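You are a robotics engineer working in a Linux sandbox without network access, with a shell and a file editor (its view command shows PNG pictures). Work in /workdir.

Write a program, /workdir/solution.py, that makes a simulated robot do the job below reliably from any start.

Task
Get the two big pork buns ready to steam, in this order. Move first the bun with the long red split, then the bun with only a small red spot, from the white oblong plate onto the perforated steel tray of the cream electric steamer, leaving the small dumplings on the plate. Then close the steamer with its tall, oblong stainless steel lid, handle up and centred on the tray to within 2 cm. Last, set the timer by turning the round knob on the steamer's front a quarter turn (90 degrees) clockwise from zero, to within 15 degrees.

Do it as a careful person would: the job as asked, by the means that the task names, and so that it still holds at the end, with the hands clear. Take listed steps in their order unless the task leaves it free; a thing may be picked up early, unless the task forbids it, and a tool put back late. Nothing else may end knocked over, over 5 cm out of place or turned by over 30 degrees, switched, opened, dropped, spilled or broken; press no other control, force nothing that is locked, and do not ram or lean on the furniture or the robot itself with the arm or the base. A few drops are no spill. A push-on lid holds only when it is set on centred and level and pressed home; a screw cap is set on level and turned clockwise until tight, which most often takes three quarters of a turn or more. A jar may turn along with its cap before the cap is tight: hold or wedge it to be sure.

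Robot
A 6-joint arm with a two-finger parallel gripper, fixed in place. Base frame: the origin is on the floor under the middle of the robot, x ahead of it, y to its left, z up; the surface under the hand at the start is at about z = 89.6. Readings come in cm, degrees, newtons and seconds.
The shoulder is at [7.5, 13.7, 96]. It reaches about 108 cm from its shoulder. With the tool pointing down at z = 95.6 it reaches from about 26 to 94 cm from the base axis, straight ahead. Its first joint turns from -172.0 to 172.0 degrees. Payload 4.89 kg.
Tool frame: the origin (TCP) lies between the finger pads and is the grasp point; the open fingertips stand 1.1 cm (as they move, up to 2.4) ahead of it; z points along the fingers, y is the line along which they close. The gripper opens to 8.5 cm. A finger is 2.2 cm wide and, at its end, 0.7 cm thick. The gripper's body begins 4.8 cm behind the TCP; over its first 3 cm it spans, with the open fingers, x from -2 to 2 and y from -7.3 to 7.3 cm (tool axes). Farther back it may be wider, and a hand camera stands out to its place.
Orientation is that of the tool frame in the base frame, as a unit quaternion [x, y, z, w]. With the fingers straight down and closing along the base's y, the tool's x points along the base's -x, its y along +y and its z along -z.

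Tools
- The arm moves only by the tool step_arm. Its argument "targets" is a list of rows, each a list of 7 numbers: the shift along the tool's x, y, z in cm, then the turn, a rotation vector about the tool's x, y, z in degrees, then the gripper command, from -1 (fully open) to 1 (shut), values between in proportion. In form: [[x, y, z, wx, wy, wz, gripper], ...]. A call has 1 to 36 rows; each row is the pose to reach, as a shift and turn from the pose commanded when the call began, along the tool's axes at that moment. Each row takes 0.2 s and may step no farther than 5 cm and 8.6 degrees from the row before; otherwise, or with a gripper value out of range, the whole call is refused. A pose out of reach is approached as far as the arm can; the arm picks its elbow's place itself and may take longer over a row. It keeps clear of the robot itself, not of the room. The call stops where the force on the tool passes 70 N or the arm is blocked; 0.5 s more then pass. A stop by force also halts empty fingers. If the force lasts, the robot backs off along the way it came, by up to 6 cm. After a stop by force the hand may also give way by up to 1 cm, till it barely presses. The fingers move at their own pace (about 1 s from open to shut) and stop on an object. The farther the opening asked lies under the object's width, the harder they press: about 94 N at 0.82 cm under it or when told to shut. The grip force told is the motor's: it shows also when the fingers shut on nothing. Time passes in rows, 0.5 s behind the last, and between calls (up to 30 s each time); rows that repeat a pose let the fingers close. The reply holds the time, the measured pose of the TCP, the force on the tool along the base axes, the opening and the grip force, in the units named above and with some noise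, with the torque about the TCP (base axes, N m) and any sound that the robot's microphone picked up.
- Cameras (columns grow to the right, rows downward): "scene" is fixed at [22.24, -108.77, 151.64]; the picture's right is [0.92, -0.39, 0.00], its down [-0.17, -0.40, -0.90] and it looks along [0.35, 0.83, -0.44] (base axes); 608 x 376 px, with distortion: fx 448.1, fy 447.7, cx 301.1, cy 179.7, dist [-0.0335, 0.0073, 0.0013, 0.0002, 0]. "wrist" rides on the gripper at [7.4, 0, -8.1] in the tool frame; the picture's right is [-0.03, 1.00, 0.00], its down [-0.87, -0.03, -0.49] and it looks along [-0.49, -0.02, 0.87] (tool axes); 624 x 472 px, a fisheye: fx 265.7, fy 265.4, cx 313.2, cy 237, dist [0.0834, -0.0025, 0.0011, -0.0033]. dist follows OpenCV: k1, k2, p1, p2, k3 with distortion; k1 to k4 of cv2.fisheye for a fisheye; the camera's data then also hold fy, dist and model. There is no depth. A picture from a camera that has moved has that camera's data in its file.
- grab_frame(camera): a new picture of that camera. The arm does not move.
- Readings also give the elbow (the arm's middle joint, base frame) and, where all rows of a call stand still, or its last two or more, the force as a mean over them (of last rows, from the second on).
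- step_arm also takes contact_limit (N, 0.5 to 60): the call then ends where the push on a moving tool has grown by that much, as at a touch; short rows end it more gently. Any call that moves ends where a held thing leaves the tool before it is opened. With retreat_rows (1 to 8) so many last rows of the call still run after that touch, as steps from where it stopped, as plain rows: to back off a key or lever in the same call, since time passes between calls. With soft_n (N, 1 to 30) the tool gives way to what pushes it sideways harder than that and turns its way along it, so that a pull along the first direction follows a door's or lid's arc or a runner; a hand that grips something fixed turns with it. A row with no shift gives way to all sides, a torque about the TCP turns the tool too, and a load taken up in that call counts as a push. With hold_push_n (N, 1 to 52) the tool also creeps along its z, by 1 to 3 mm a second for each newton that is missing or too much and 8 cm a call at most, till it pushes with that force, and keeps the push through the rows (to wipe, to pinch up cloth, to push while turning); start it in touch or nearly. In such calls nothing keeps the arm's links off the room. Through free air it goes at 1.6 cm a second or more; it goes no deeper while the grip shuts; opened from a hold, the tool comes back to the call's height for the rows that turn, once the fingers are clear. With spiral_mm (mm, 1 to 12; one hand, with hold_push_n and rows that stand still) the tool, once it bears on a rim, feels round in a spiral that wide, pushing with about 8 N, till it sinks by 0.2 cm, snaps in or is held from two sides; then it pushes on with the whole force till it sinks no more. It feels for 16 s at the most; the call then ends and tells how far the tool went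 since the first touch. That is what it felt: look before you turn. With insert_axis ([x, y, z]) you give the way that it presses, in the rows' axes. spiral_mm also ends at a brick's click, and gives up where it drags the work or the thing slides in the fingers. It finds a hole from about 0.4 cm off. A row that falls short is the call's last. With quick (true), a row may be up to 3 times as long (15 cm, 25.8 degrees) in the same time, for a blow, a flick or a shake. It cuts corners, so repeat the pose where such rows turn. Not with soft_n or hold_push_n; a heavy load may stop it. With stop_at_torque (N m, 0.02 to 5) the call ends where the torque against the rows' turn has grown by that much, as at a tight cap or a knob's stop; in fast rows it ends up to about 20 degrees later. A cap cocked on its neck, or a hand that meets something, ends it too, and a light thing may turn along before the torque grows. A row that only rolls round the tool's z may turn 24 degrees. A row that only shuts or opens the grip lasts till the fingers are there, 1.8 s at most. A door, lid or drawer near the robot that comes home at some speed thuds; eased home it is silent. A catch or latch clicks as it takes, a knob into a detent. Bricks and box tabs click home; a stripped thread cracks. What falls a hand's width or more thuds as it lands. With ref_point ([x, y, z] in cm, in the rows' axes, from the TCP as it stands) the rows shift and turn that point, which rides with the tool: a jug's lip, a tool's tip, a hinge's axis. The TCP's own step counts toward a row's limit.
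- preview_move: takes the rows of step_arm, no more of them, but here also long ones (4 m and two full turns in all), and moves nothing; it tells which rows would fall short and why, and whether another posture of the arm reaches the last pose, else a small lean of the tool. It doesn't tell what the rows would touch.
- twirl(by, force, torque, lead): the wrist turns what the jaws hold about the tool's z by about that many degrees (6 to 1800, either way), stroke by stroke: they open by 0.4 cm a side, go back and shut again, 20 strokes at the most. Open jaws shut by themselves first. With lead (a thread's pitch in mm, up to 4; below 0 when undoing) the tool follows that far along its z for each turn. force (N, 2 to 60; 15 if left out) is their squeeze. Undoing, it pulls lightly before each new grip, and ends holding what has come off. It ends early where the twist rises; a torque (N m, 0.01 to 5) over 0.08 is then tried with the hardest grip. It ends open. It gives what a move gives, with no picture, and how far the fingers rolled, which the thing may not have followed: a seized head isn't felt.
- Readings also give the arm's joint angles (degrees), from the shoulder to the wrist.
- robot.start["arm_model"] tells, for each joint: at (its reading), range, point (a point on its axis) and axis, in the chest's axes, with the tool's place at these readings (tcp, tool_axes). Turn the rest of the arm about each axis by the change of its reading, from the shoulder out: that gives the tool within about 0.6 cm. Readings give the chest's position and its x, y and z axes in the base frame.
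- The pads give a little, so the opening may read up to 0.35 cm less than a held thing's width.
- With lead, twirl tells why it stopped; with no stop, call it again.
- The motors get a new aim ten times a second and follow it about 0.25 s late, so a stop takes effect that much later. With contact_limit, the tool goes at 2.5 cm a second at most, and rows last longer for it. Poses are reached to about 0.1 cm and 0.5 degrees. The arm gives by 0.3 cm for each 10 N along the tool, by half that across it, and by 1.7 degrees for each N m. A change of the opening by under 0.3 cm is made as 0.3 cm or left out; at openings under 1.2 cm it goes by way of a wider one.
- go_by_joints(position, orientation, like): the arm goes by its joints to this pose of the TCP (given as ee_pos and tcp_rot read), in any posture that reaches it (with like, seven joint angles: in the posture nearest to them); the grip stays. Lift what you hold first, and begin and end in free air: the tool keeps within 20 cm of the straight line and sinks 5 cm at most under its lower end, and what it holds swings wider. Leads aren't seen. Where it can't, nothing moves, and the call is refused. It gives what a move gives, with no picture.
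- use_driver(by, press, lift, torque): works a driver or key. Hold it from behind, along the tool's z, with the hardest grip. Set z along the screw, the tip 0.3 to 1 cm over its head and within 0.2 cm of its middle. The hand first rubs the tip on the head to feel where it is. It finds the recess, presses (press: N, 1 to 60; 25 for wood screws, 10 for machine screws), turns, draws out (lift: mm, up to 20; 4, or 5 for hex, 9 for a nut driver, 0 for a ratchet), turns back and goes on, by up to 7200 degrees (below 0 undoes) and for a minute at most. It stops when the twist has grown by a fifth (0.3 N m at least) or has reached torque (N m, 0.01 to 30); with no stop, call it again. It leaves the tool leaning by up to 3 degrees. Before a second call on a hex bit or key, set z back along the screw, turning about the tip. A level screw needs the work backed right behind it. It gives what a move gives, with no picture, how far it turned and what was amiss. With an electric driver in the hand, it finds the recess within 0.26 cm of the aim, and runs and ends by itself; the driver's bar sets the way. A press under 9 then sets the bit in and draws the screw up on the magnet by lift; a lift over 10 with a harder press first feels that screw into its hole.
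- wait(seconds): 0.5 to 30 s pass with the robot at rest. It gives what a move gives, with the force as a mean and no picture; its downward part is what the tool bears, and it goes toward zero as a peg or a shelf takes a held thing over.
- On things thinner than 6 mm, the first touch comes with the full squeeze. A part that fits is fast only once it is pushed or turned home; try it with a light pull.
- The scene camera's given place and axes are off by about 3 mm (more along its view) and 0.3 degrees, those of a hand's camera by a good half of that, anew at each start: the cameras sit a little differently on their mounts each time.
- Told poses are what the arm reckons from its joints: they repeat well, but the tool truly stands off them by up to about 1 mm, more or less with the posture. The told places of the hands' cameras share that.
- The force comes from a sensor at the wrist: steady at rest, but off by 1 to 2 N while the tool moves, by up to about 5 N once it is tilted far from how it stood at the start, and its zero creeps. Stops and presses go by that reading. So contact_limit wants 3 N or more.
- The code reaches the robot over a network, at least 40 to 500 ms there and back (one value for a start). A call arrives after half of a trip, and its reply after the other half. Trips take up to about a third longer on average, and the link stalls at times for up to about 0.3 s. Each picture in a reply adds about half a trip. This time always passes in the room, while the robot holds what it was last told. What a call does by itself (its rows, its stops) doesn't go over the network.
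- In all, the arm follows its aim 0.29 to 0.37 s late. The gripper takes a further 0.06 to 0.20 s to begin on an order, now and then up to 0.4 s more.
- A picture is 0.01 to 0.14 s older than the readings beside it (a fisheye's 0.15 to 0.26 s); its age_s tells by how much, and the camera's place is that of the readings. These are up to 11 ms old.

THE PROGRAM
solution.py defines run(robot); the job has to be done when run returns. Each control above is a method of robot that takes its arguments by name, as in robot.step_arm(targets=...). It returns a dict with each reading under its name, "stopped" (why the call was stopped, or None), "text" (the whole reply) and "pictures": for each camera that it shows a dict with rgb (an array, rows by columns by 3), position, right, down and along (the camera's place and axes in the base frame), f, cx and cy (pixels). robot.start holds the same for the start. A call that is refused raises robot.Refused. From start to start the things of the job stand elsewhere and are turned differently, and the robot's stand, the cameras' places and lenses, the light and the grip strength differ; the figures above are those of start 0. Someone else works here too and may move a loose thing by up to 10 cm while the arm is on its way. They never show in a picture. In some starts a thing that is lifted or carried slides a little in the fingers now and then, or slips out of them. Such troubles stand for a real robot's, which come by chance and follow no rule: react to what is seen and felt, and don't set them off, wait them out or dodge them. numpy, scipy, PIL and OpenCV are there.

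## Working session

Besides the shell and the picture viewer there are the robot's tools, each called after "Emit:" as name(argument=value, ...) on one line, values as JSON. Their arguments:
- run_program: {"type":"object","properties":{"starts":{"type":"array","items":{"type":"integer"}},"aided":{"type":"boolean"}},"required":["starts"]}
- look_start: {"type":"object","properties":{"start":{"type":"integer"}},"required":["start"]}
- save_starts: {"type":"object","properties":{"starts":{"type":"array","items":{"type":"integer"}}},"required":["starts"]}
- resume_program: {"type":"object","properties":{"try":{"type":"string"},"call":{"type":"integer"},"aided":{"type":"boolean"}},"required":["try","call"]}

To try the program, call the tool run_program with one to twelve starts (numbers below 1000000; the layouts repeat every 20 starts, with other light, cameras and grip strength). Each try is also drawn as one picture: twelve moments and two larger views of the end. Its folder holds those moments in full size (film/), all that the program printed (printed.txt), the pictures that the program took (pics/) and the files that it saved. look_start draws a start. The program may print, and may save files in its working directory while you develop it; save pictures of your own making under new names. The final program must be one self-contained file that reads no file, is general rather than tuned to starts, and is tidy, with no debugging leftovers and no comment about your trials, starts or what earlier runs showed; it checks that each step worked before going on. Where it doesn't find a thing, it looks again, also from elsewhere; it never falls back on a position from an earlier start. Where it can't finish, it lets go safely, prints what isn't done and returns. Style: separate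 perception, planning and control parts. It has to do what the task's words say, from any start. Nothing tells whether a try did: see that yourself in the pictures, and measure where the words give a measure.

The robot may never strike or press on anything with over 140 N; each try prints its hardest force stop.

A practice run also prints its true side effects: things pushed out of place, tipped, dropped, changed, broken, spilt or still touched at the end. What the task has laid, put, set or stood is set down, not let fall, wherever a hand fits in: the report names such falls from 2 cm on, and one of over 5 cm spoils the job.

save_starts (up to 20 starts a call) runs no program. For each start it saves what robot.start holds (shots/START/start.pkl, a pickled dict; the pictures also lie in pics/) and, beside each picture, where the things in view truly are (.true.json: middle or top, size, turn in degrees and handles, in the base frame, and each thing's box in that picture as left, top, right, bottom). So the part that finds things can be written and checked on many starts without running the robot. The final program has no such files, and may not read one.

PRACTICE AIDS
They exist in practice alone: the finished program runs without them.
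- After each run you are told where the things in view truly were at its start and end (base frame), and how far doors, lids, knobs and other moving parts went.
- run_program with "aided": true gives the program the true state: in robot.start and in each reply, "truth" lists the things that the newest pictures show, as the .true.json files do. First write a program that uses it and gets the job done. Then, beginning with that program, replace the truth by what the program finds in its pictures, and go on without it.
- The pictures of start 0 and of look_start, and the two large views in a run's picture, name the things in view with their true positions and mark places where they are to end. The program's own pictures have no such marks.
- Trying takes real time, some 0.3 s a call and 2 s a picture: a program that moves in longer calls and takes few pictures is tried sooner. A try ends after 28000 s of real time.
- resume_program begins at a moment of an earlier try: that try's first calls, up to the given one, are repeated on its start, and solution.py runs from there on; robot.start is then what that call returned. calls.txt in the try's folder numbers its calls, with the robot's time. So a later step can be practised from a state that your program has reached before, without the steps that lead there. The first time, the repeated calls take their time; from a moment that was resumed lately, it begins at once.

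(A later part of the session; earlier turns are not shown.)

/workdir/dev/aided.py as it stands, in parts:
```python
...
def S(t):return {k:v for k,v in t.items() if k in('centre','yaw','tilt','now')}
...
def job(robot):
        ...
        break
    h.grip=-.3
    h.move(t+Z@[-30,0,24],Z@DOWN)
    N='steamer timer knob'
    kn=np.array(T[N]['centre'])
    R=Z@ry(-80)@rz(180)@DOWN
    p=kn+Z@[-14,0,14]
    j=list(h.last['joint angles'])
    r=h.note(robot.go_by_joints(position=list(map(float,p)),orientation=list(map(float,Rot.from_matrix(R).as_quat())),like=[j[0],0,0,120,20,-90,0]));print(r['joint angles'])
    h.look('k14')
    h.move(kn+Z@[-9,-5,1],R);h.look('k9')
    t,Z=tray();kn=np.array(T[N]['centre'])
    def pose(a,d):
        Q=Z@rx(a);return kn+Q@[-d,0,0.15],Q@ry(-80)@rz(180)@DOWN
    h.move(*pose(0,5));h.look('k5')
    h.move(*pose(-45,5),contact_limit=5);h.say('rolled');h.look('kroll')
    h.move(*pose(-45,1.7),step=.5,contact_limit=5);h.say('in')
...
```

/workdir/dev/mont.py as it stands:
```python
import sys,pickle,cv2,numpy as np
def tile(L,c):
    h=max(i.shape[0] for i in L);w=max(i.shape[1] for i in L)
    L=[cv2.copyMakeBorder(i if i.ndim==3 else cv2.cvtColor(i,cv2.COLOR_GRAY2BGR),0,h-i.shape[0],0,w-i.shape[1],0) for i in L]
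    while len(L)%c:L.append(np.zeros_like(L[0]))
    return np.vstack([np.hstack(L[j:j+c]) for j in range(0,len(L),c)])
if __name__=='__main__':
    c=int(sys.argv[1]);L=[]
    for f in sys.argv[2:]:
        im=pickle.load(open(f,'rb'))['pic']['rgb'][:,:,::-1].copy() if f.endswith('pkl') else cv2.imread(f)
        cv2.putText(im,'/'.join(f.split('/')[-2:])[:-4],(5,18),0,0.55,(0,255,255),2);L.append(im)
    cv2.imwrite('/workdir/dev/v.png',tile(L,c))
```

View /workdir/dev/v.png

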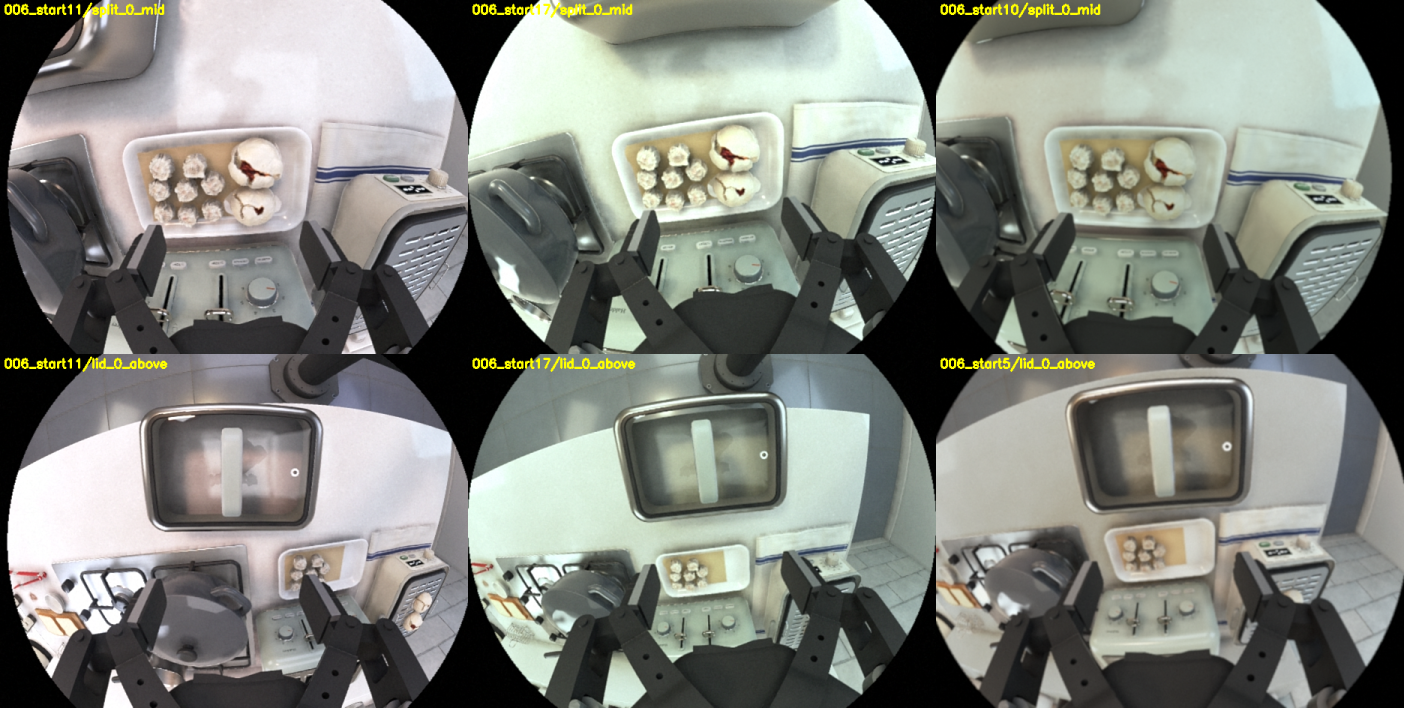

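```bash
cd /workdir
cat > dev/s1.py <<'E'
"""Load two pork buns into a steamer, close its lid and set its timer.

The file has four parts: geometry, perception, planning and control. Lengths are in cm and
angles in degrees, in the robot's base frame unless said otherwise.
"""
from dataclasses import dataclass, replace

import cv2
import numpy as np
from scipy.spatial.transform import Rotation

# ======================================================================================
# Geometry
# ======================================================================================

UP = np.array([0.0, 0.0, 1.0])
TOOL_DOWN = np.diag([-1.0, 1.0, -1.0])
MAX_OPENING = 8.5


def rot(vector):
    """Rotation matrix of a rotation vector."""
    return Rotation.from_rotvec(np.asarray(vector, float), degrees=True).as_matrix()


def rot_x(angle):
    return rot([angle, 0, 0])


def rot_y(angle):
    return rot([0, angle, 0])


def rot_z(angle):
    return rot([0, 0, angle])


def rot_vector(matrix):
    return Rotation.from_matrix(matrix).as_rotvec(degrees=True)


def wrap(angle, period=360.0):
    return (angle + period / 2) % period - period / 2


def unit(vectors):
    return vectors / (np.linalg.norm(vectors, axis=-1, keepdims=True) + 1e-12)


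def level_distance(a, b):
    return float(np.hypot(a[0] - b[0], a[1] - b[1]))


def fingertip_lead(opening):
    """How far the fingertips stand ahead of the TCP at this opening."""
    return 2.4 - 1.3 * (opening / MAX_OPENING) ** 2.5


@dataclass(frozen=True)
class Pose:
    """Place and axes of the tool or of a thing; scale is a thing's size over its model's."""
    place: np.ndarray
    axes: np.ndarray
    scale: float = 1.0

    def at(self, points):
        return self.place + self.scale * np.asarray(points, float) @ self.axes.T

    def local(self, points):
        return (np.asarray(points, float) - self.place) @ self.axes / self.scale

    def shifted(self, by):
        return replace(self, place=self.place + np.asarray(by, float))

    def backed(self, distance):
        return self.shifted(-distance * self.axes[:, 2])

    def at_height(self, z):
        return self.shifted((z - self.place[2]) * UP)

    @property
    def yaw(self):
        return float(np.degrees(np.arctan2(self.axes[1, 0], self.axes[0, 0])))

    @property
    def tilt(self):
        return float(np.degrees(np.arccos(np.clip(self.axes[2, 2], -1, 1))))


# ======================================================================================
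# Perception: pictures
# ======================================================================================

class View:
    """A picture of the wrist's fisheye camera, with the tool's pose and opening at that time.

    mount corrects the camera's told place and axes: a shift and a turn, in the tool's axes.
    """

    def __init__(self, picture, tool, opening, mount=np.zeros(6)):
        self.tool, self.opening = tool, opening
        self.rgb = cv2.GaussianBlur(np.asarray(picture["rgb"], np.float32), (0, 0), 0.7)
        self.gray = self.rgb.mean(axis=2)
        self.focal = np.array([picture["f"], picture["fy"]])
        self.centre = np.array([picture["cx"], picture["cy"]])
        self.dist = np.array(picture["dist"], float)
        self.told_place = np.array(picture["position"], float)
        self.told_axes = np.array([picture[k] for k in ("right", "down", "along")], float).T
        self.set_mount(mount)
        self.clear = self._clear_mask()

    def set_mount(self, mount):
        self.mount = np.array(mount, float)
        self.place = self.told_place + self.tool.axes @ self.mount[:3]
        self.axes = rot(self.tool.axes @ self.mount[3:]) @ self.told_axes

    def project(self, points):
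        q = (np.asarray(points, float) - self.place) @ self.axes
        radius = np.hypot(q[..., 0], q[..., 1]) + 1e-9
        angle = np.minimum(np.arctan2(radius, q[..., 2]), 1.5)
        bent = angle * np.polyval([*self.dist[::-1], 1.0], angle ** 2)
        return q[..., :2] * (bent / radius)[..., None] * self.focal + self.centre

    def ray(self, pixel):
        normed = ((np.asarray(pixel, float) - self.centre) / self.focal).reshape(1, 1, 2)
        x, y = cv2.fisheye.undistortPoints(normed, np.eye(3), self.dist)[0, 0]
        return unit(self.axes @ [x, y, 1.0])

    def sees(self, points):
        return sample(self.clear, self.project(points)) > 0.99

    def _clear_mask(self):
        """1 where the picture shows the room, 0 on the gripper and outside the lens's circle."""
        rows, columns = np.indices(self.gray.shape)
        radius = np.hypot(columns - self.centre[0], rows - self.centre[1]) / self.focal[0]
        hidden = (radius > 1.13).astype(np.uint8)
        half, tip = self.opening / 2, fingertip_lead(self.opening)
        # Each piece of the gripper spans two cross-sections: (half width, y from, y to, z).
        pieces = [((1.15, half, half + 0.9, tip), (1.15, half, half + 1.6, tip - 4.0)),
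                  ((1.9, half, half + 3.0, tip - 4.0), (2.0, 0.5, 7.3, -7.0)),
                  ((2.0, 0.0, 4.0, -5.0), (3.8, 0.0, 7.3, -8.0))]
        for side in (-1, 1):
            for piece in pieces:
                corners = [(x, side * y, z) for width, y0, y1, z in piece
                           for x in (-width, width) for y in np.linspace(y0, y1, 4)]
                pixels = self.project(self.tool.at(corners)).round().astype(np.int32)
                cv2.fillConvexPoly(hidden, cv2.convexHull(pixels), 1)
        hidden[[0, -1], :] = hidden[:, [0, -1]] = 1
        return 1 - cv2.dilate(hidden, np.ones((11, 11), np.uint8)).astype(np.float32)


def sample(image, pixels):
    """Values of a picture at an array of (column, row) places."""
    pixels = np.asarray(pixels, np.float32)
    grid = pixels.reshape(-1, pixels.shape[-2] if pixels.ndim > 1 else 1, 2)
    values = cv2.remap(image, grid, None, cv2.INTER_LINEAR)
    return values.reshape(pixels.shape[:-1] + image.shape[2:])


def level_grid(middle, half_size, pitch):
    """Points of a level square; columns run along x and rows along y."""
    steps = np.arange(-half_size, half_size + pitch / 2, pitch)
    x, y = np.meshgrid(steps, steps)
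    return np.asarray(middle, float) + np.stack([x, y, np.zeros_like(x)], axis=-1)


# ======================================================================================
# Perception: outlines of rigid things
# ======================================================================================

@dataclass(frozen=True)
class Outline:
    """Points on a thing's edges, each with the edge's direction and its brighter side."""
    points: np.ndarray
    along: np.ndarray
    bright: np.ndarray

    def __add__(self, other):
        return Outline(np.vstack([self.points, other.points]), np.vstack([self.along, other.along]),
                       np.vstack([self.bright, other.bright]))

    def placed(self, place, axes=np.eye(3)):
        return Outline(self.points @ axes.T + place, self.along @ axes.T, self.bright @ axes.T)


def rounded_oblong(length, width, radius, bright_inside, spacing=0.5):
    """Outline in the xy plane, with its length along x."""
    points, normals = [], []
    inner = np.array([length / 2 - radius, width / 2 - radius])
    corners = inner * np.array([[1, 1], [-1, 1], [-1, -1], [1, -1]])
    for k, corner in enumerate(corners):
        count = max(1, round(radius * np.pi / 2 / spacing))
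        for angle in (k + (np.arange(count) + 0.5) / count) * np.pi / 2:
            normals.append([np.cos(angle), np.sin(angle)])
            points.append(corner)
        side = corners[(k + 1) % 4] - corner
        count = round(np.linalg.norm(side) / spacing)
        for step in range(count):
            normals.append([np.cos((k + 1) * np.pi / 2), np.sin((k + 1) * np.pi / 2)])
            points.append(corner + side * (step + 0.5) / count)
    points, normals = (np.pad(np.array(a), ((0, 0), (0, 1))) for a in (points, normals))
    return Outline(points + radius * normals, np.cross(UP, normals),
                   -normals if bright_inside else normals)


def search_outlines(view, outlines, middle, half_size, count=3):
    """Likely level poses, at the height of middle, of a thing made of level outlines."""
    pitch = 0.4
    reach = int(max(np.hypot(*o.points[:, :2].T).max() for o in outlines) / pitch) + 2
    grid = level_grid(middle, half_size + reach * pitch, pitch)
    fields = []
    for outline in outlines:
        pixels = view.project(grid + outline.points[0, 2] * UP)
        image = cv2.GaussianBlur(np.log(sample(view.gray, pixels) + 20), (0, 0), 0.8)
        slope = np.dstack(np.gradient(image)[::-1])
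        slope /= np.linalg.norm(slope, axis=2, keepdims=True) + 0.04
        fields.append((slope * sample(view.clear, pixels)[..., None]).astype(np.float32))
    yaws = np.arange(-90, 90, 3.0)
    scores = []
    for yaw in yaws:
        score = 0
        for outline, field in zip(outlines, fields):
            turned = outline.placed(0, rot_z(yaw))
            cells = np.round(turned.points[:, :2] / pitch).astype(int) + reach
            kernel = np.zeros((2 * reach + 1, 2 * reach + 1, 2), np.float32)
            np.add.at(kernel, (cells[:, 1], cells[:, 0]), turned.bright[:, :2] / len(cells))
            score = score + cv2.matchTemplate(field, kernel, cv2.TM_CCORR)
        scores.append(score)
    best, best_yaw = np.max(scores, axis=0), np.argmax(scores, axis=0)
    poses = []
    for _ in range(count):
        row, column = np.unravel_index(best.argmax(), best.shape)
        poses.append(Pose(grid[row + reach, column + reach], rot_z(yaws[best_yaw[row, column]])))
        cv2.circle(best, (int(column), int(row)), 5, -9, -1)
    return poses


def match_edges(view, outline, pose, span):
    """Look across each point of the outline, up to span cm, for its edge in the picture.

    Returns the points in view, the pixels found, the directions searched and the edges' weights.
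    """
    points = pose.at(outline.points)
    pixels = view.project(points)
    along = unit(view.project(pose.at(outline.points + 0.05 * outline.along)) - pixels)
    across = np.stack([-along[:, 1], along[:, 0]], axis=1)
    to_bright = view.project(pose.at(outline.points + 0.05 * outline.bright)) - pixels
    across *= np.sign((across * to_bright).sum(axis=1))[:, None]
    spans = np.clip(span * view.focal[0] / np.linalg.norm(points - view.place, axis=1), 1.5, 25)
    steps = np.arange(-2 * np.ceil(spans.max()) - 4, 2 * np.ceil(spans.max()) + 5) / 2
    lines = pixels[:, None] + steps[None, :, None] * across[:, None]
    values = sample(view.gray, lines)
    steps = steps[1:-1]
    rise = (values[:, 2:] - values[:, :-2]) * (sample(view.clear, lines)[:, 1:-1] > 0.99)
    contrast = rise / (values[:, 1:-1] + 25)
    peaks = (rise >= np.roll(rise, 1, axis=1)) & (rise > np.roll(rise, -1, axis=1))
    nearness = np.clip(1 - 0.6 * (steps / spans[:, None]) ** 2, 0, None)
    merit = (np.sqrt(np.clip(contrast, 0, None)) * nearness * peaks)[:, 1:-1]
    index, best = np.arange(len(points)), merit.argmax(axis=1) + 1
    before, peak, after = (rise[index, best + k] for k in (-1, 0, 1))
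    between = np.clip((after - before) / (2 * (2 * peak - before - after) + 1e-6), -0.5, 0.5)
    found = pixels + (steps[best] + between / 2)[:, None] * across
    weights = np.clip((contrast[index, best] - 0.025) / 0.06, 0, 1) * (merit.max(axis=1) > 0)
    seen = sample(view.clear, pixels) > 0.99
    return outline.points[seen], found[seen], across[seen], weights[seen]


@dataclass(frozen=True)
class Fit:
    """A fitted pose, the share of the visible outline that the pictures confirm, and the mount."""
    pose: Pose
    support: float
    mount: np.ndarray


def fit_outline(views, outline, guess, spans=(0.8, 0.5, 0.3, 0.2, 0.2),
                height=1.0, tilt=0.0, scale=0.0, calibrate=False):
    """Fit a thing's outline to its edges in the views, by robust least squares.

    height, tilt and scale tell how far these may be expected to differ from the guess; with
    calibrate the camera's mount is refined as well.
    """
    mount = views[0].mount
    spread = np.array([5, 5, height, tilt, tilt, 20, scale] + [0.2 * calibrate] * 6)
    free = np.flatnonzero(spread)

    def apply(x):
        if calibrate:
            for view in views:
                view.set_mount(mount + x[7:])
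        return Pose(guess.place + x[:3], rot(x[3:6]) @ guess.axes, guess.scale + x[6])

    def misses(x, matches):
        pose = apply(x)
        return np.concatenate([((view.project(pose.at(points)) - found) * across).sum(axis=1)
                               for view, (points, found, across, _) in zip(views, matches)])

    x = np.zeros(len(spread))
    for span in spans:
        pose = apply(x)
        matches = [match_edges(view, outline, pose, span) for view in views]
        strength = np.concatenate([match[3] for match in matches])
        for _ in range(3):
            miss = misses(x, matches)
            slopes = np.stack([(misses(x + 1e-3 * np.eye(len(x))[k], matches) - miss) / 1e-3
                               for k in free], axis=1)
            weighted = slopes.T * strength / (1 + (miss / (4 * span)) ** 2) ** 2
            prior = 1 / spread[free] ** 2
            x[free] -= np.linalg.solve(weighted @ slopes + np.diag(prior),
                                       weighted @ miss + prior * x[free])
    confirmed = (np.abs(misses(x, matches)) < 1.2) & (strength > 0.2)
    in_view = max(len(confirmed), 0.4 * len(views) * len(outline.points))
    return Fit(apply(x), float(confirmed.sum() / in_view), mount + x[7:])


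E
cat > dev/tl.py <<'E'
import sys,pickle,glob,time,os
sys.path.insert(0,'/workdir/dev')
src=''.join(open(f).read() for f in sorted(glob.glob('/workdir/dev/s[0-9].py')))
open('/workdir/dev/sol.py','w').write(src)
from sol import *
from mont import tile
np.set_printoptions(precision=2,suppress=True,linewidth=170)
LN='stainless steel steamer lid'
def load(f,mount=np.zeros(6)):
    d=pickle.load(open(f,'rb'));v=View(d['pic'],Pose(d['p'],d['R']),d['w'],mount);v.T=d.get('T');v.raw=d['pic']['rgb'];return v
def true_tray(T):
    k=T['steamer timer knob']; t=T['steaming tray']; t=np.array(t['top']) if 'top' in t else np.array(t['centre'])-[0,0,.05]
    d=t-k['centre'];return Pose(t,rot_z(np.degrees(np.arctan2(d[1],d[0]))+12.9))
def true_lid(T):
    L=T[LN];c=np.array(L['centre']);u=unit(np.array(L['handles'][0])-c)
    return Pose(c-8.6*u,rot(np.degrees(np.cross(UP,u)))@rot_z(wrap(L['yaw']-90+45,180)-45))
def draw(v,ol,pose,im=None,col=(0,255,0),k=1):
    if im is None: im=cv2.resize(v.raw[:,:,::-1],None,fx=k,fy=k,interpolation=cv2.INTER_CUBIC)
    for p in v.project(pose.at(ol.points if hasattr(ol,'points') else ol)): cv2.circle(im,tuple(np.round((p+.5)*k-.5).astype(int)),0 if k<2 else 1,col,-1)
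    return im
def show(L,c,k=1):
    a=tile(L,c);cv2.imwrite('/workdir/dev/v.png',cv2.resize(a,None,fx=k,fy=k,interpolation=cv2.INTER_AREA))
RUNS=sorted(glob.glob('/workdir/runs/006_*'))
E
cat > dev/t3.py <<'E'
from tl import *
TR=rounded_oblong(25.4,17.4,2.6,True)
acc=[];la=[];pa=[];M={};ha=[]
for D in RUNS:
    v=load(D+'/over.pkl');t0=time.time();tt=true_tray(v.T)
    c=search_outlines(v,[TR],[75,-15,102.3],45)
    F=[fit_outline([v],TR,p) for p in c];f=max(F,key=lambda f:f.support)
    print(D[-8:],[round(f.support,2) for f in F],f.pose.place-tt.place,round(time.time()-t0,2))
    V=[load(D+f'/tray{i}.pkl') for i in (1,2,3)]
    f0=fit_outline(V,TR,f.pose,scale=.04)
    f=fit_outline(V,TR,f.pose,scale=.04,calibrate=True)
    print('    ',f0.pose.place-tt.place,round(f0.support,2),f.pose.place-tt.place,round(f.pose.yaw-tt.yaw,2),round(f.pose.scale,3),round(f.support,2),f.mount)
    M[D]=(f.mount,f.pose)
    g=level_grid([0,0,0],15,.05)[60:-60]
    acc+=[sample(v.rgb,v.project(replace(f.pose,scale=1.).at(g))) for v in V[:1]]
    v=load(D+'/lid_0_above.pkl',f.mount);la.append(sample(v.rgb,v.project(true_lid(v.T).at(g+11.6*UP))))
    v=load(D+'/k5.pkl',f.mount);g=level_grid([0,0,0],10,1/30)[60:-60];g=np.stack([-15+0*g[...,0],-g[...,0],-5-g[...,1]],-1)
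    pa.append(sample(v.rgb,v.project(replace(f.pose,scale=1.).at(g))))
pickle.dump(M,open('M.pkl','wb'))
L=[np.mean(a,0)[:,:,::-1].astype(np.uint8).copy() for a in (acc,la[:1],pa)]
for im,s in zip(L,(20,20,30)):
    for i in range(-15,16):
        for j in range(-12,13):cv2.circle(im,(300+s*i,240+s*j),2 if i%5==0 and j%5==0 else 0,(0,0,255),-1)
show(L,3)
E
cd dev; python3 t3.py
```

```text
_start10 [0.62, 0.42, 0.45] [-33.9   -7.65   0.36] 0.26
     [-33.9   -7.65   0.36] 0.0 [-33.9   -7.65   0.36] 0.5 1.0 0.0 [0. 0. 0. 0. 0. 0.]
_start11 [0.61, 0.46, 0.45] [-32.74  -6.55  -0.55] 0.23
     [-32.74  -6.55  -0.55] 0.0 [-32.74  -6.55  -0.55] 0.46 1.0 0.0 [0. 0. 0. 0. 0. 0.]
_start17 [0.62, 1.0, 0.5] [ 0.   -0.04 -0.28] 0.23
     [-0.19 -0.03  0.79] 0.92 [ 0.12 -0.06 -0.41] -0.18 1.007 0.99 [ 0.28 -0.07 -0.06  0.05 -0.13 -0.09]
_start19 [0.69, 1.0, 0.45] [-0.22 -0.21 -0.33] 0.23
     [-0.27  0.09  0.17] 0.68 [ 0.16  0.14 -0.63] 0.08 1.013 0.99 [ 0.18  0.13 -0.07 -0.16 -0.11 -0.09]
6_start2 [0.62, 1.0, 0.45] [ 0.06  0.17 -0.33] 0.23
     [-0.09  0.04  0.3 ] 0.69 [ 0.26 -0.01 -0.53] 0.1 1.008 0.99 [ 0.22 -0.17 -0.05  0.03 -0.11  0.09]
6_start5 [0.62, 0.62, 0.44] [  4.46 -24.81   0.21] 0.23
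     [  4.52 -24.54   0.52] 0.08 [  4.47 -24.06   0.64] 6.56 0.992 0.1 [ 0.    0.16  0.02 -0.05 -0.01 -0.01]
```

View /workdir/dev/v.png

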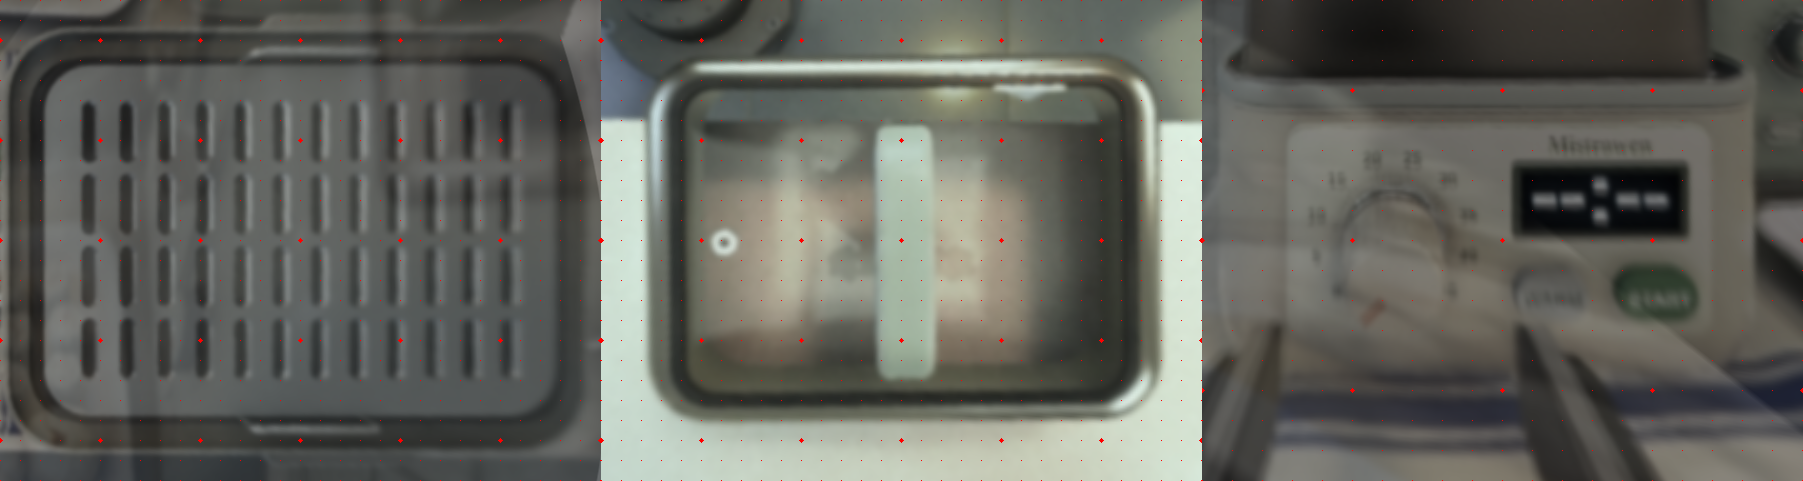

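```bash
cd /workdir/dev; cat > t4.py <<'E'
from tl import *
TR=rounded_oblong(25.4,17.4,2.6,True)
v=load(RUNS[0]+'/over.pkl');a=draw(v,TR,true_tray(v.T));a[v.clear<1,2]=160
v=load('/workdir/runs/006_start17/tray2.pkl');b=draw(v,TR,true_tray(v.T),k=3)
p=v.project(true_tray(v.T).place)*3;x,y=p.astype(int)
show([a[:,150:],b[y-330:y+250,x-50:x+500]],2)
E
python3 t4.py
```

```text
(no output)
```

View /workdir/dev/v.png

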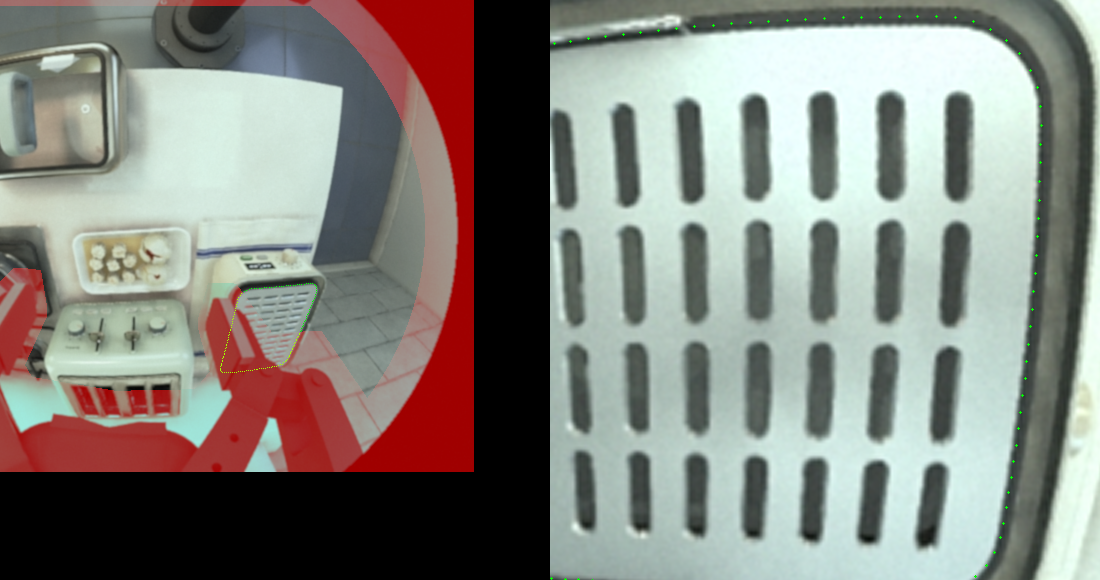

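```bash
cd /workdir/dev; sed -i 's/radius > 1.13/radius > 1.17/' s1.py; cat > t3.py <<'E'
from tl import *
TR=rounded_oblong(25.6,17.6,2.7,True).placed([0,0,-.4])
acc=[];la=[];pa=[];M={};ha=[];lb=[];lc=[];pb=[]
for D in RUNS:
    V=[load(D+f'/tray{i}.pkl') for i in (1,2,3)];tt=true_tray(V[0].T)
    f=fit_outline(V,TR,tt,scale=.04,calibrate=True)
    print('    ',f.pose.place-tt.place,round(f.pose.yaw-tt.yaw,2),round(f.pose.scale,3),round(f.support,2),f.mount)
    M[D]=(f.mount,f.pose)
    g=level_grid([0,0,0],15,.05)[80:-80]
    for n,l in (('above',la),('near0',lb),('up',lc),('off',acc)):
        v=load(D+f'/lid_0_{n}.pkl',f.mount);l.append(sample(v.raw.astype(np.float32),v.project(true_lid(v.T).at(g+11.6*UP)))*1.5)
    g=level_grid([0,0,0],10,1/30)[80:-80];g=np.stack([-15+0*g[...,0],-g[...,0],-5-g[...,1]],-1)
    for n,l in (('k5',pa),('k9',pb)):
        v=load(D+f'/{n}.pkl',f.mount);l.append(sample(v.raw.astype(np.float32),v.project(true_tray(v.T).at(g))))
pickle.dump(M,open('M.pkl','wb'))
L=[np.mean(a,0).clip(0,255)[:,:,::-1].astype(np.uint8).copy() for a in (la,lb,lc,acc,pa,pb)]
for im,s in zip(L,(20,20,20,20,30,30)):
    for i in range(-15,16):
        for j in range(-12,13):cv2.circle(im,(300+s*i,220+s*j),2 if i%5==0 and j%5==0 else 0,(0,0,255),-1)
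show(L,3)
E
python3 t3.py
```

```text
     [-0.18 -0.05  0.76] -0.18 0.993 0.97 [-0.04  0.08  0.01 -0.    0.05 -0.09]
     [-0.03  0.08  0.02] -0.14 0.998 0.96 [ 0.17 -0.05  0.01  0.    0.04 -0.06]
     [ 0.11 -0.06 -0.01] -0.19 1.0 0.96 [ 0.27 -0.06 -0.07  0.08 -0.09 -0.08]
     [ 0.15  0.14 -0.21] 0.04 1.005 0.96 [ 0.18  0.15 -0.08 -0.12 -0.09 -0.08]
     [ 0.24 -0.01 -0.15] 0.16 0.999 0.96 [ 0.19 -0.16 -0.06  0.06 -0.04  0.03]
     [0.1  0.09 0.33] 0.08 0.997 0.96 [ 0.02  0.19  0.01 -0.07  0.1  -0.23]
```

View /workdir/dev/v.png

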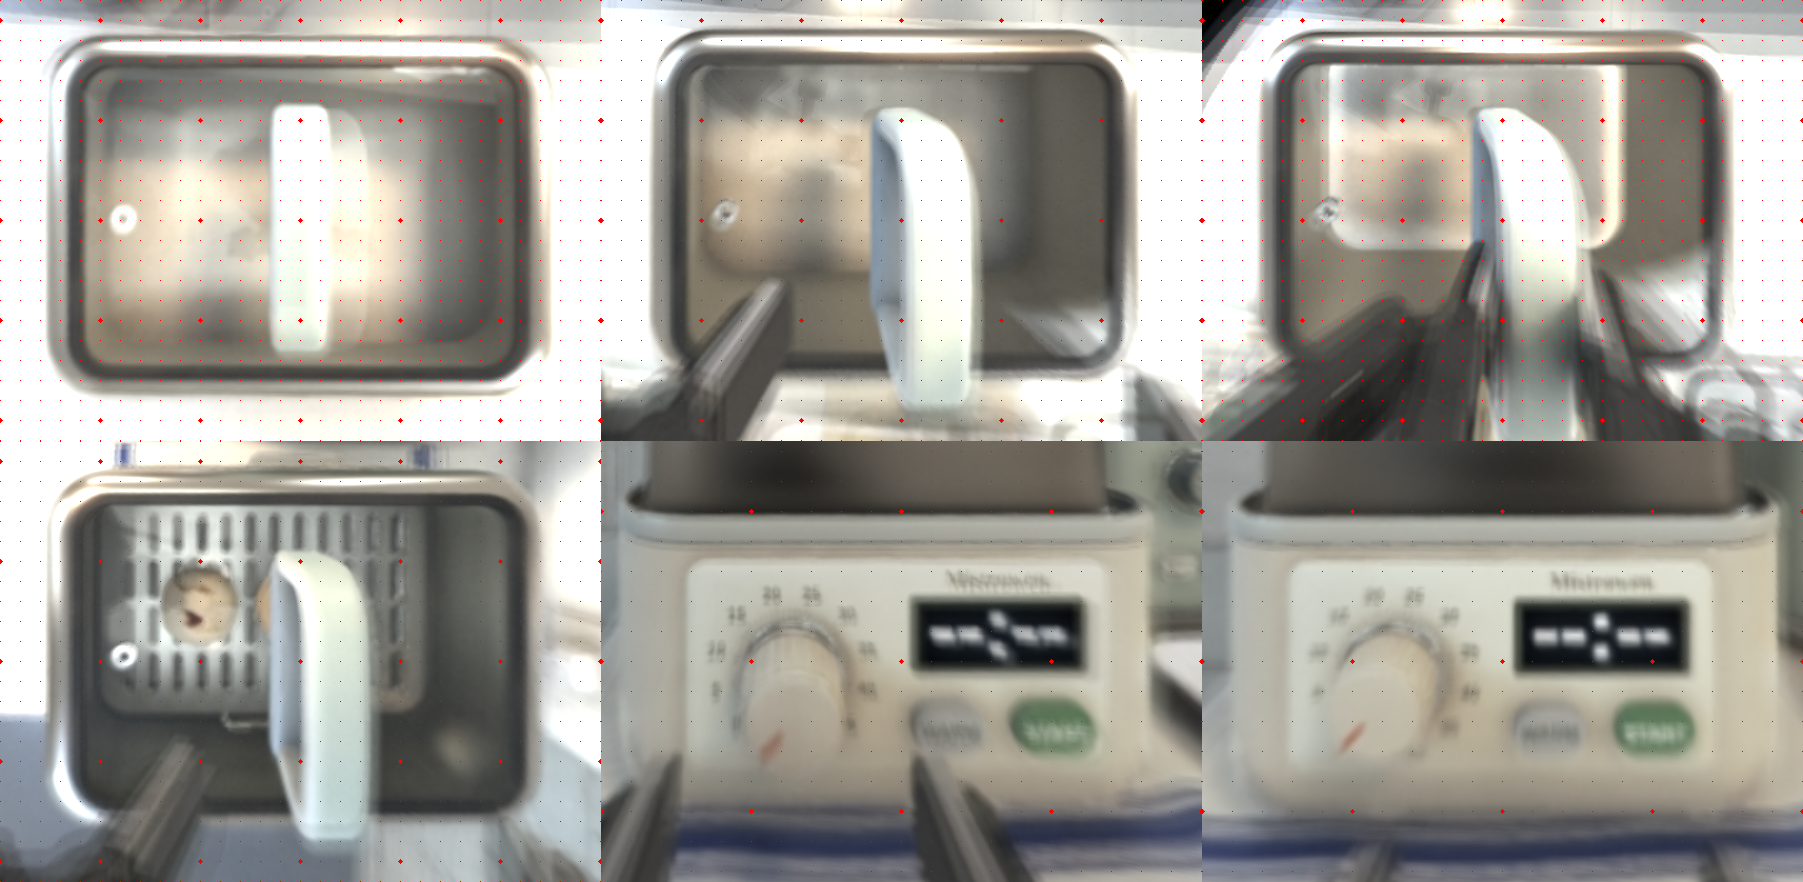

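```bash
cd /workdir/dev; python3 - <<'E'
s=open('s1.py').read()
a=s.index('@dataclass(frozen=True)\nclass Fit');
s=s[:a]+'''@dataclass(frozen=True)
class Fit:
    """A fitted pose and the share of the visible outline that the pictures confirm."""
    pose: Pose
    support: float


def fit_outline(views, outline, guess, spans=(0.8, 0.5, 0.3, 0.2, 0.2),
                height=1.0, tilt=0.0, yaw=20.0, scale=0.0):
    """Fit a thing's outline to its edges in the views, by robust least squares.

    height, tilt, yaw and scale tell how far these may be expected to differ from the guess.
    """
    spread = np.array([5, 5, height, tilt, tilt, yaw, scale])
    free = np.flatnonzero(spread)
    prior = 1 / spread[free] ** 2

    def moved(x):
        return Pose(guess.place + x[:3], rot(x[3:6]) @ guess.axes, guess.scale + x[6])

    def misses(x):
        pose = moved(x)
        return np.concatenate([((view.project(pose.at(points)) - found) * across).sum(axis=1)
                               for view, (points, found, across, _) in zip(views, matches)])

    x = np.zeros(len(spread))
    for span in spans:
        matches = [match_edges(view, outline, moved(x), span) for view in views]
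        strength = np.concatenate([match[3] for match in matches])
        for _ in range(3):
            miss = misses(x)
            slopes = np.stack([(misses(x + 1e-3 * np.eye(len(x))[k]) - miss) / 1e-3
                               for k in free], axis=1)
            weighted = slopes.T * strength / (1 + (miss / (8 * span)) ** 2) ** 2
            x[free] -= np.linalg.solve(weighted @ slopes + np.diag(prior),
                                       weighted @ miss + prior * x[free])
    confirmed = (np.abs(misses(x)) < 1.5) & (strength > 0.2)
    in_view = max(len(confirmed), 0.4 * len(views) * len(outline.points))
    return Fit(moved(x), float(confirmed.sum() / in_view))


'''
a=s.index('    mount corrects the');b=s.index('    def project(self')
s=s[:a]+'''    mount corrects the camera's told place, along the tool's axes.
    """

    def __init__(self, picture, tool, opening, mount=(0, 0, 0), mask_gripper=True):
        self.tool, self.opening = tool, opening
        self.rgb = cv2.GaussianBlur(np.asarray(picture["rgb"], np.float32), (0, 0), 0.7)
        self.gray = self.rgb.mean(axis=2)
        self.focal = np.array([picture["f"], picture["fy"]])
        self.centre = np.array([picture["cx"], picture["cy"]])
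        self.dist = np.array(picture["dist"], float)
        self.place = np.array(picture["position"], float) + tool.axes @ mount
        self.axes = np.array([picture[k] for k in ("right", "down", "along")], float).T
        self.clear = self._clear_mask() if mask_gripper else np.ones_like(self.gray)

'''+s[b:]
s=s.replace('''def rounded_oblong(''','''def straight_edge(start, end, bright, spacing=0.5):
    start, end = np.array(start, float), np.array(end, float)
    count = round(np.linalg.norm(end - start) / spacing) + 1
    return Outline(np.linspace(start, end, count), np.tile(unit(end - start), (count, 1)),
                   np.tile(np.array(bright, float), (count, 1)))


def rounded_oblong(''',1)
open('s1.py','w').write(s)
t=open('tl.py').read().replace("def load(f,mount=np.zeros(6)):","def load(f,mount=np.zeros(3),**k):").replace("d['w'],mount)","d['w'],mount,**k)")
open('tl.py','w').write(t)
E
cat > t5.py <<'E'
from tl import *
def FO(w,tip=1.1,dy=0,xf=1.1,xb=-1.1,th=.7):
    h=w/2+dy;E=[]
    for s in(-1,1):
        E+=[straight_edge([-.8,s*h,tip],[.8,s*h,tip],[0,-s,1],.1),straight_edge([xb,s*h,tip-.4],[xb,s*h,tip-3.2],[-1,-s,0],.15),
            straight_edge([xf,s*(h+.15),tip],[xf,s*(h+.55),tip],[1,0,1],.05),straight_edge([xf,s*(h+th),tip-.2],[xf,s*(h+th),tip-1.2],[1,s,0],.15)]
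    return sum(E[1:],E[0]),E
A=[];L=[];RS=[]
for i in range(20):
    s=pickle.load(open(f'../shots/{i}/start.pkl','rb'));tool=Pose(np.array(s['ee_pos']),Rotation.from_quat(s['tcp_rot']).as_matrix())
    v=View(s['pictures']['wrist'],tool,s['grip_width'],mask_gripper=False);v.raw=s['pictures']['wrist']['rgb']
    O,E=FO(v.opening)
    f=fit_outline([v],O,tool,spans=(.6,.4,.2,.1,.1),yaw=.2)
    m=-tool.local(f.pose.place);A.append(m);print(i,v.opening,m,round(f.support,2),end=' | ' if i%2==0 else '\n')
    r=[]
    for e in E:
        P,F,N,W=match_edges(v,e,f.pose,.15);r.append(np.median(((F-v.project(f.pose.at(P)))*N).sum(1)))
    RS.append(r)
    if i in(12,14):L.append(draw(v,O,f.pose,k=3)[810:1170,480:1440])
print(np.mean(A,0),np.std(A,0),np.median(RS,0));show(L,2,.8)
for D in RUNS:
    o=[]
    for n in('over','tray1','tray2','split_0_high','split_0_mid','lid_0_over'):
        v=load(f'{D}/{n}.pkl',mask_gripper=False);f=fit_outline([v],FO(8.5)[0],v.tool,spans=(.6,.4,.2,.1,.1),yaw=.2);o.append(-v.tool.local(f.pose.place))
    print(D[-7:],np.median(o,0),np.std(o,0))
E
python3 t5.py
```

```text
0 8.5 [ 0.06  0.2  -0.05] 0.79 | 1 8.52 [ 0.22  0.01 -0.38] 0.78
2 8.51 [ 0.15 -0.2  -0.34] 0.74 | 3 8.52 [-0.1  -0.09 -0.06] 0.78
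4 8.53 [-0.18 -0.03  0.15] 0.74 | 5 8.52 [-0.02  0.21  0.03] 0.69
6 8.51 [0.1  0.01 0.19] 0.74 | 7 8.51 [-0.2  -0.05 -0.08] 0.69
8 8.51 [ 0.14 -0.23 -0.22] 0.7 | 9 8.53 [ 0.25 -0.02 -0.14] 0.81
10 8.52 [-0.11  0.07  0.41] 0.69 | 11 8.53 [ 0.14 -0.11 -0.05] 0.75
12 8.51 [ 0.12  0.07 -0.18] 0.75 | 13 8.52 [ 0.22 -0.06 -0.13] 0.78
14 8.5 [ 0.06 -0.04 -0.1 ] 0.71 | 15 8.51 [-0.21 -0.21  0.05] 0.81
16 8.51 [ 0.06 -0.13 -0.06] 0.72 | 17 8.52 [ 0.19 -0.09 -0.31] 0.72
18 8.53 [0.01 0.16 0.35] 0.8 | 19 8.53 [ 0.1  0.1 -0.3] 0.78
[ 0.05 -0.02 -0.06] [0.14 0.12 0.21] [-0.04 -0.01 -0.08 -0.85  0.05 -0.03 -0.15 -0.34]
start10 [-0.13  0.06  0.42] [0.09 0.03 0.11]
start11 [ 0.12 -0.08 -0.06] [0.02 0.02 0.05]
start17 [ 0.15 -0.1  -0.28] [0.02 0.01 0.01]
start19 [ 0.03  0.1  -0.28] [0.02 0.03 0.01]
_start2 [ 0.13 -0.22 -0.35] [0.03 0.01 0.04]
_start5 [-0.02  0.22  0.06] [0.02 0.02 0.01]
```

View /workdir/dev/v.png

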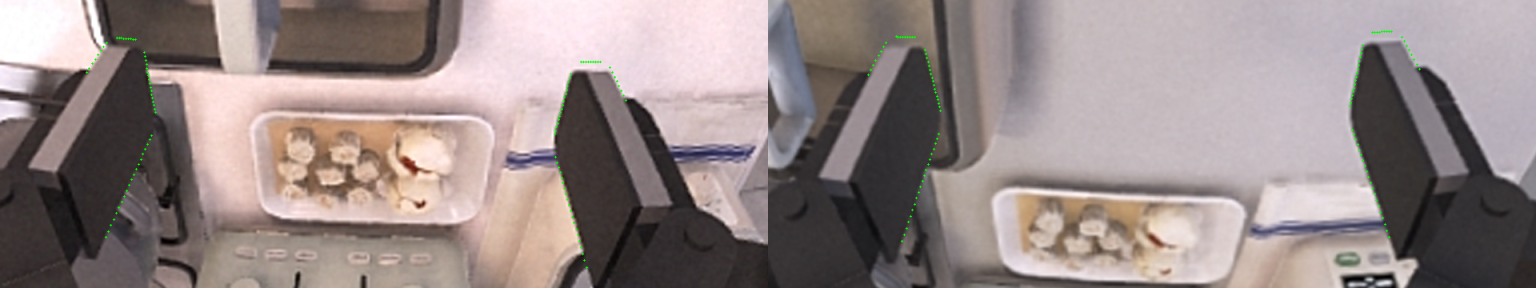

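```bash
cd /workdir/dev; cat > t6.py <<'E'
from tl import *
exec(open('t5.py').read().split('A=[]')[0].split('\n',1)[1])
VS=[]
for i in range(20):
    s=pickle.load(open(f'../shots/{i}/start.pkl','rb'));tool=Pose(np.array(s['ee_pos']),Rotation.from_quat(s['tcp_rot']).as_matrix())
    VS.append(View(s['pictures']['wrist'],tool,s['grip_width'],mask_gripper=False))
for kw in [dict(tip=t,dy=d,th=.65,xf=x,xb=-x) for t in(.7,.9,1.1) for d in (0,.07) for x in (1.1,1.0)]:
    O,E=FO(8.5,**kw);A=[];RS=[];S=[]
    for v in VS:
        f=fit_outline([v],O,v.tool,spans=(.6,.4,.25,.2),yaw=.2);A.append(-v.tool.local(f.pose.place));S.append(f.support)
        r=[]
        for e in E:
            P,F,N,W=match_edges(v,e,f.pose,.3);r.append(np.median(((F-v.project(f.pose.at(P)))*N).sum(1)))
        RS.append(r)
    print(list(kw.values())[:4],np.mean(A,0),np.std(A,0),np.mean(S).round(2),np.median(RS,0))
E
python3 t6.py
```

```text
[0.7, 0, 0.65, 1.1] [ 0.04 -0.02 -0.43] [0.14 0.12 0.21] 0.75 [ 0.02 -0.02 -3.79  0.07  0.08 -0.13 -1.2   0.64]
[0.7, 0, 0.65, 1.0] [ 0.15 -0.02 -0.41] [0.14 0.12 0.21] 0.8 [ 0.21 -0.15 -0.38  2.43  0.28 -0.19 -0.39 -4.37]
[0.7, 0.07, 0.65, 1.1] [ 0.18 -0.02 -0.58] [0.14 0.13 0.21] 0.75 [ 0.05 -0.02 -3.55  0.54  0.11 -0.05 -2.36  1.03]
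[0.7, 0.07, 0.65, 1.0] [ 0.28 -0.02 -0.58] [0.14 0.13 0.21] 0.8 [ 0.08 -0.05 -0.22  2.48  0.16 -0.1  -0.22 -5.8 ]
[0.9, 0, 0.65, 1.1] [ 0.04 -0.02 -0.23] [0.14 0.12 0.21] 0.76 [ 0.03 -0.02 -3.76  0.06  0.08 -0.11 -1.09  0.74]
[0.9, 0, 0.65, 1.0] [ 0.15 -0.02 -0.21] [0.14 0.12 0.21] 0.8 [ 0.24 -0.15 -0.37  2.43  0.27 -0.21 -0.42 -6.14]
[0.9, 0.07, 0.65, 1.1] [ 0.18 -0.02 -0.38] [0.14 0.13 0.22] 0.76 [ 0.05 -0.01 -3.46  0.52  0.1  -0.05 -2.47  0.68]
[0.9, 0.07, 0.65, 1.0] [ 0.28 -0.02 -0.38] [0.14 0.13 0.21] 0.8 [ 0.11 -0.04 -0.19  2.5   0.16 -0.09 -0.26 -5.86]
[1.1, 0, 0.65, 1.1] [ 0.04 -0.02 -0.03] [0.14 0.12 0.21] 0.76 [ 0.03 -0.02 -3.75  0.09  0.08 -0.12 -1.12  0.73]
[1.1, 0, 0.65, 1.0] [ 0.15 -0.02 -0.01] [0.14 0.12 0.21] 0.8 [ 0.21 -0.16 -0.4   2.44  0.29 -0.21 -0.39 -4.36]
[1.1, 0.07, 0.65, 1.1] [ 0.18 -0.02 -0.19] [0.14 0.13 0.22] 0.75 [ 0.06 -0.01 -3.47  0.55  0.1  -0.07 -1.37  0.71]
[1.1, 0.07, 0.65, 1.0] [ 0.28 -0.02 -0.18] [0.14 0.13 0.21] 0.8 [ 0.11 -0.04 -0.2   2.48  0.15 -0.09 -0.24 -5.85]
```

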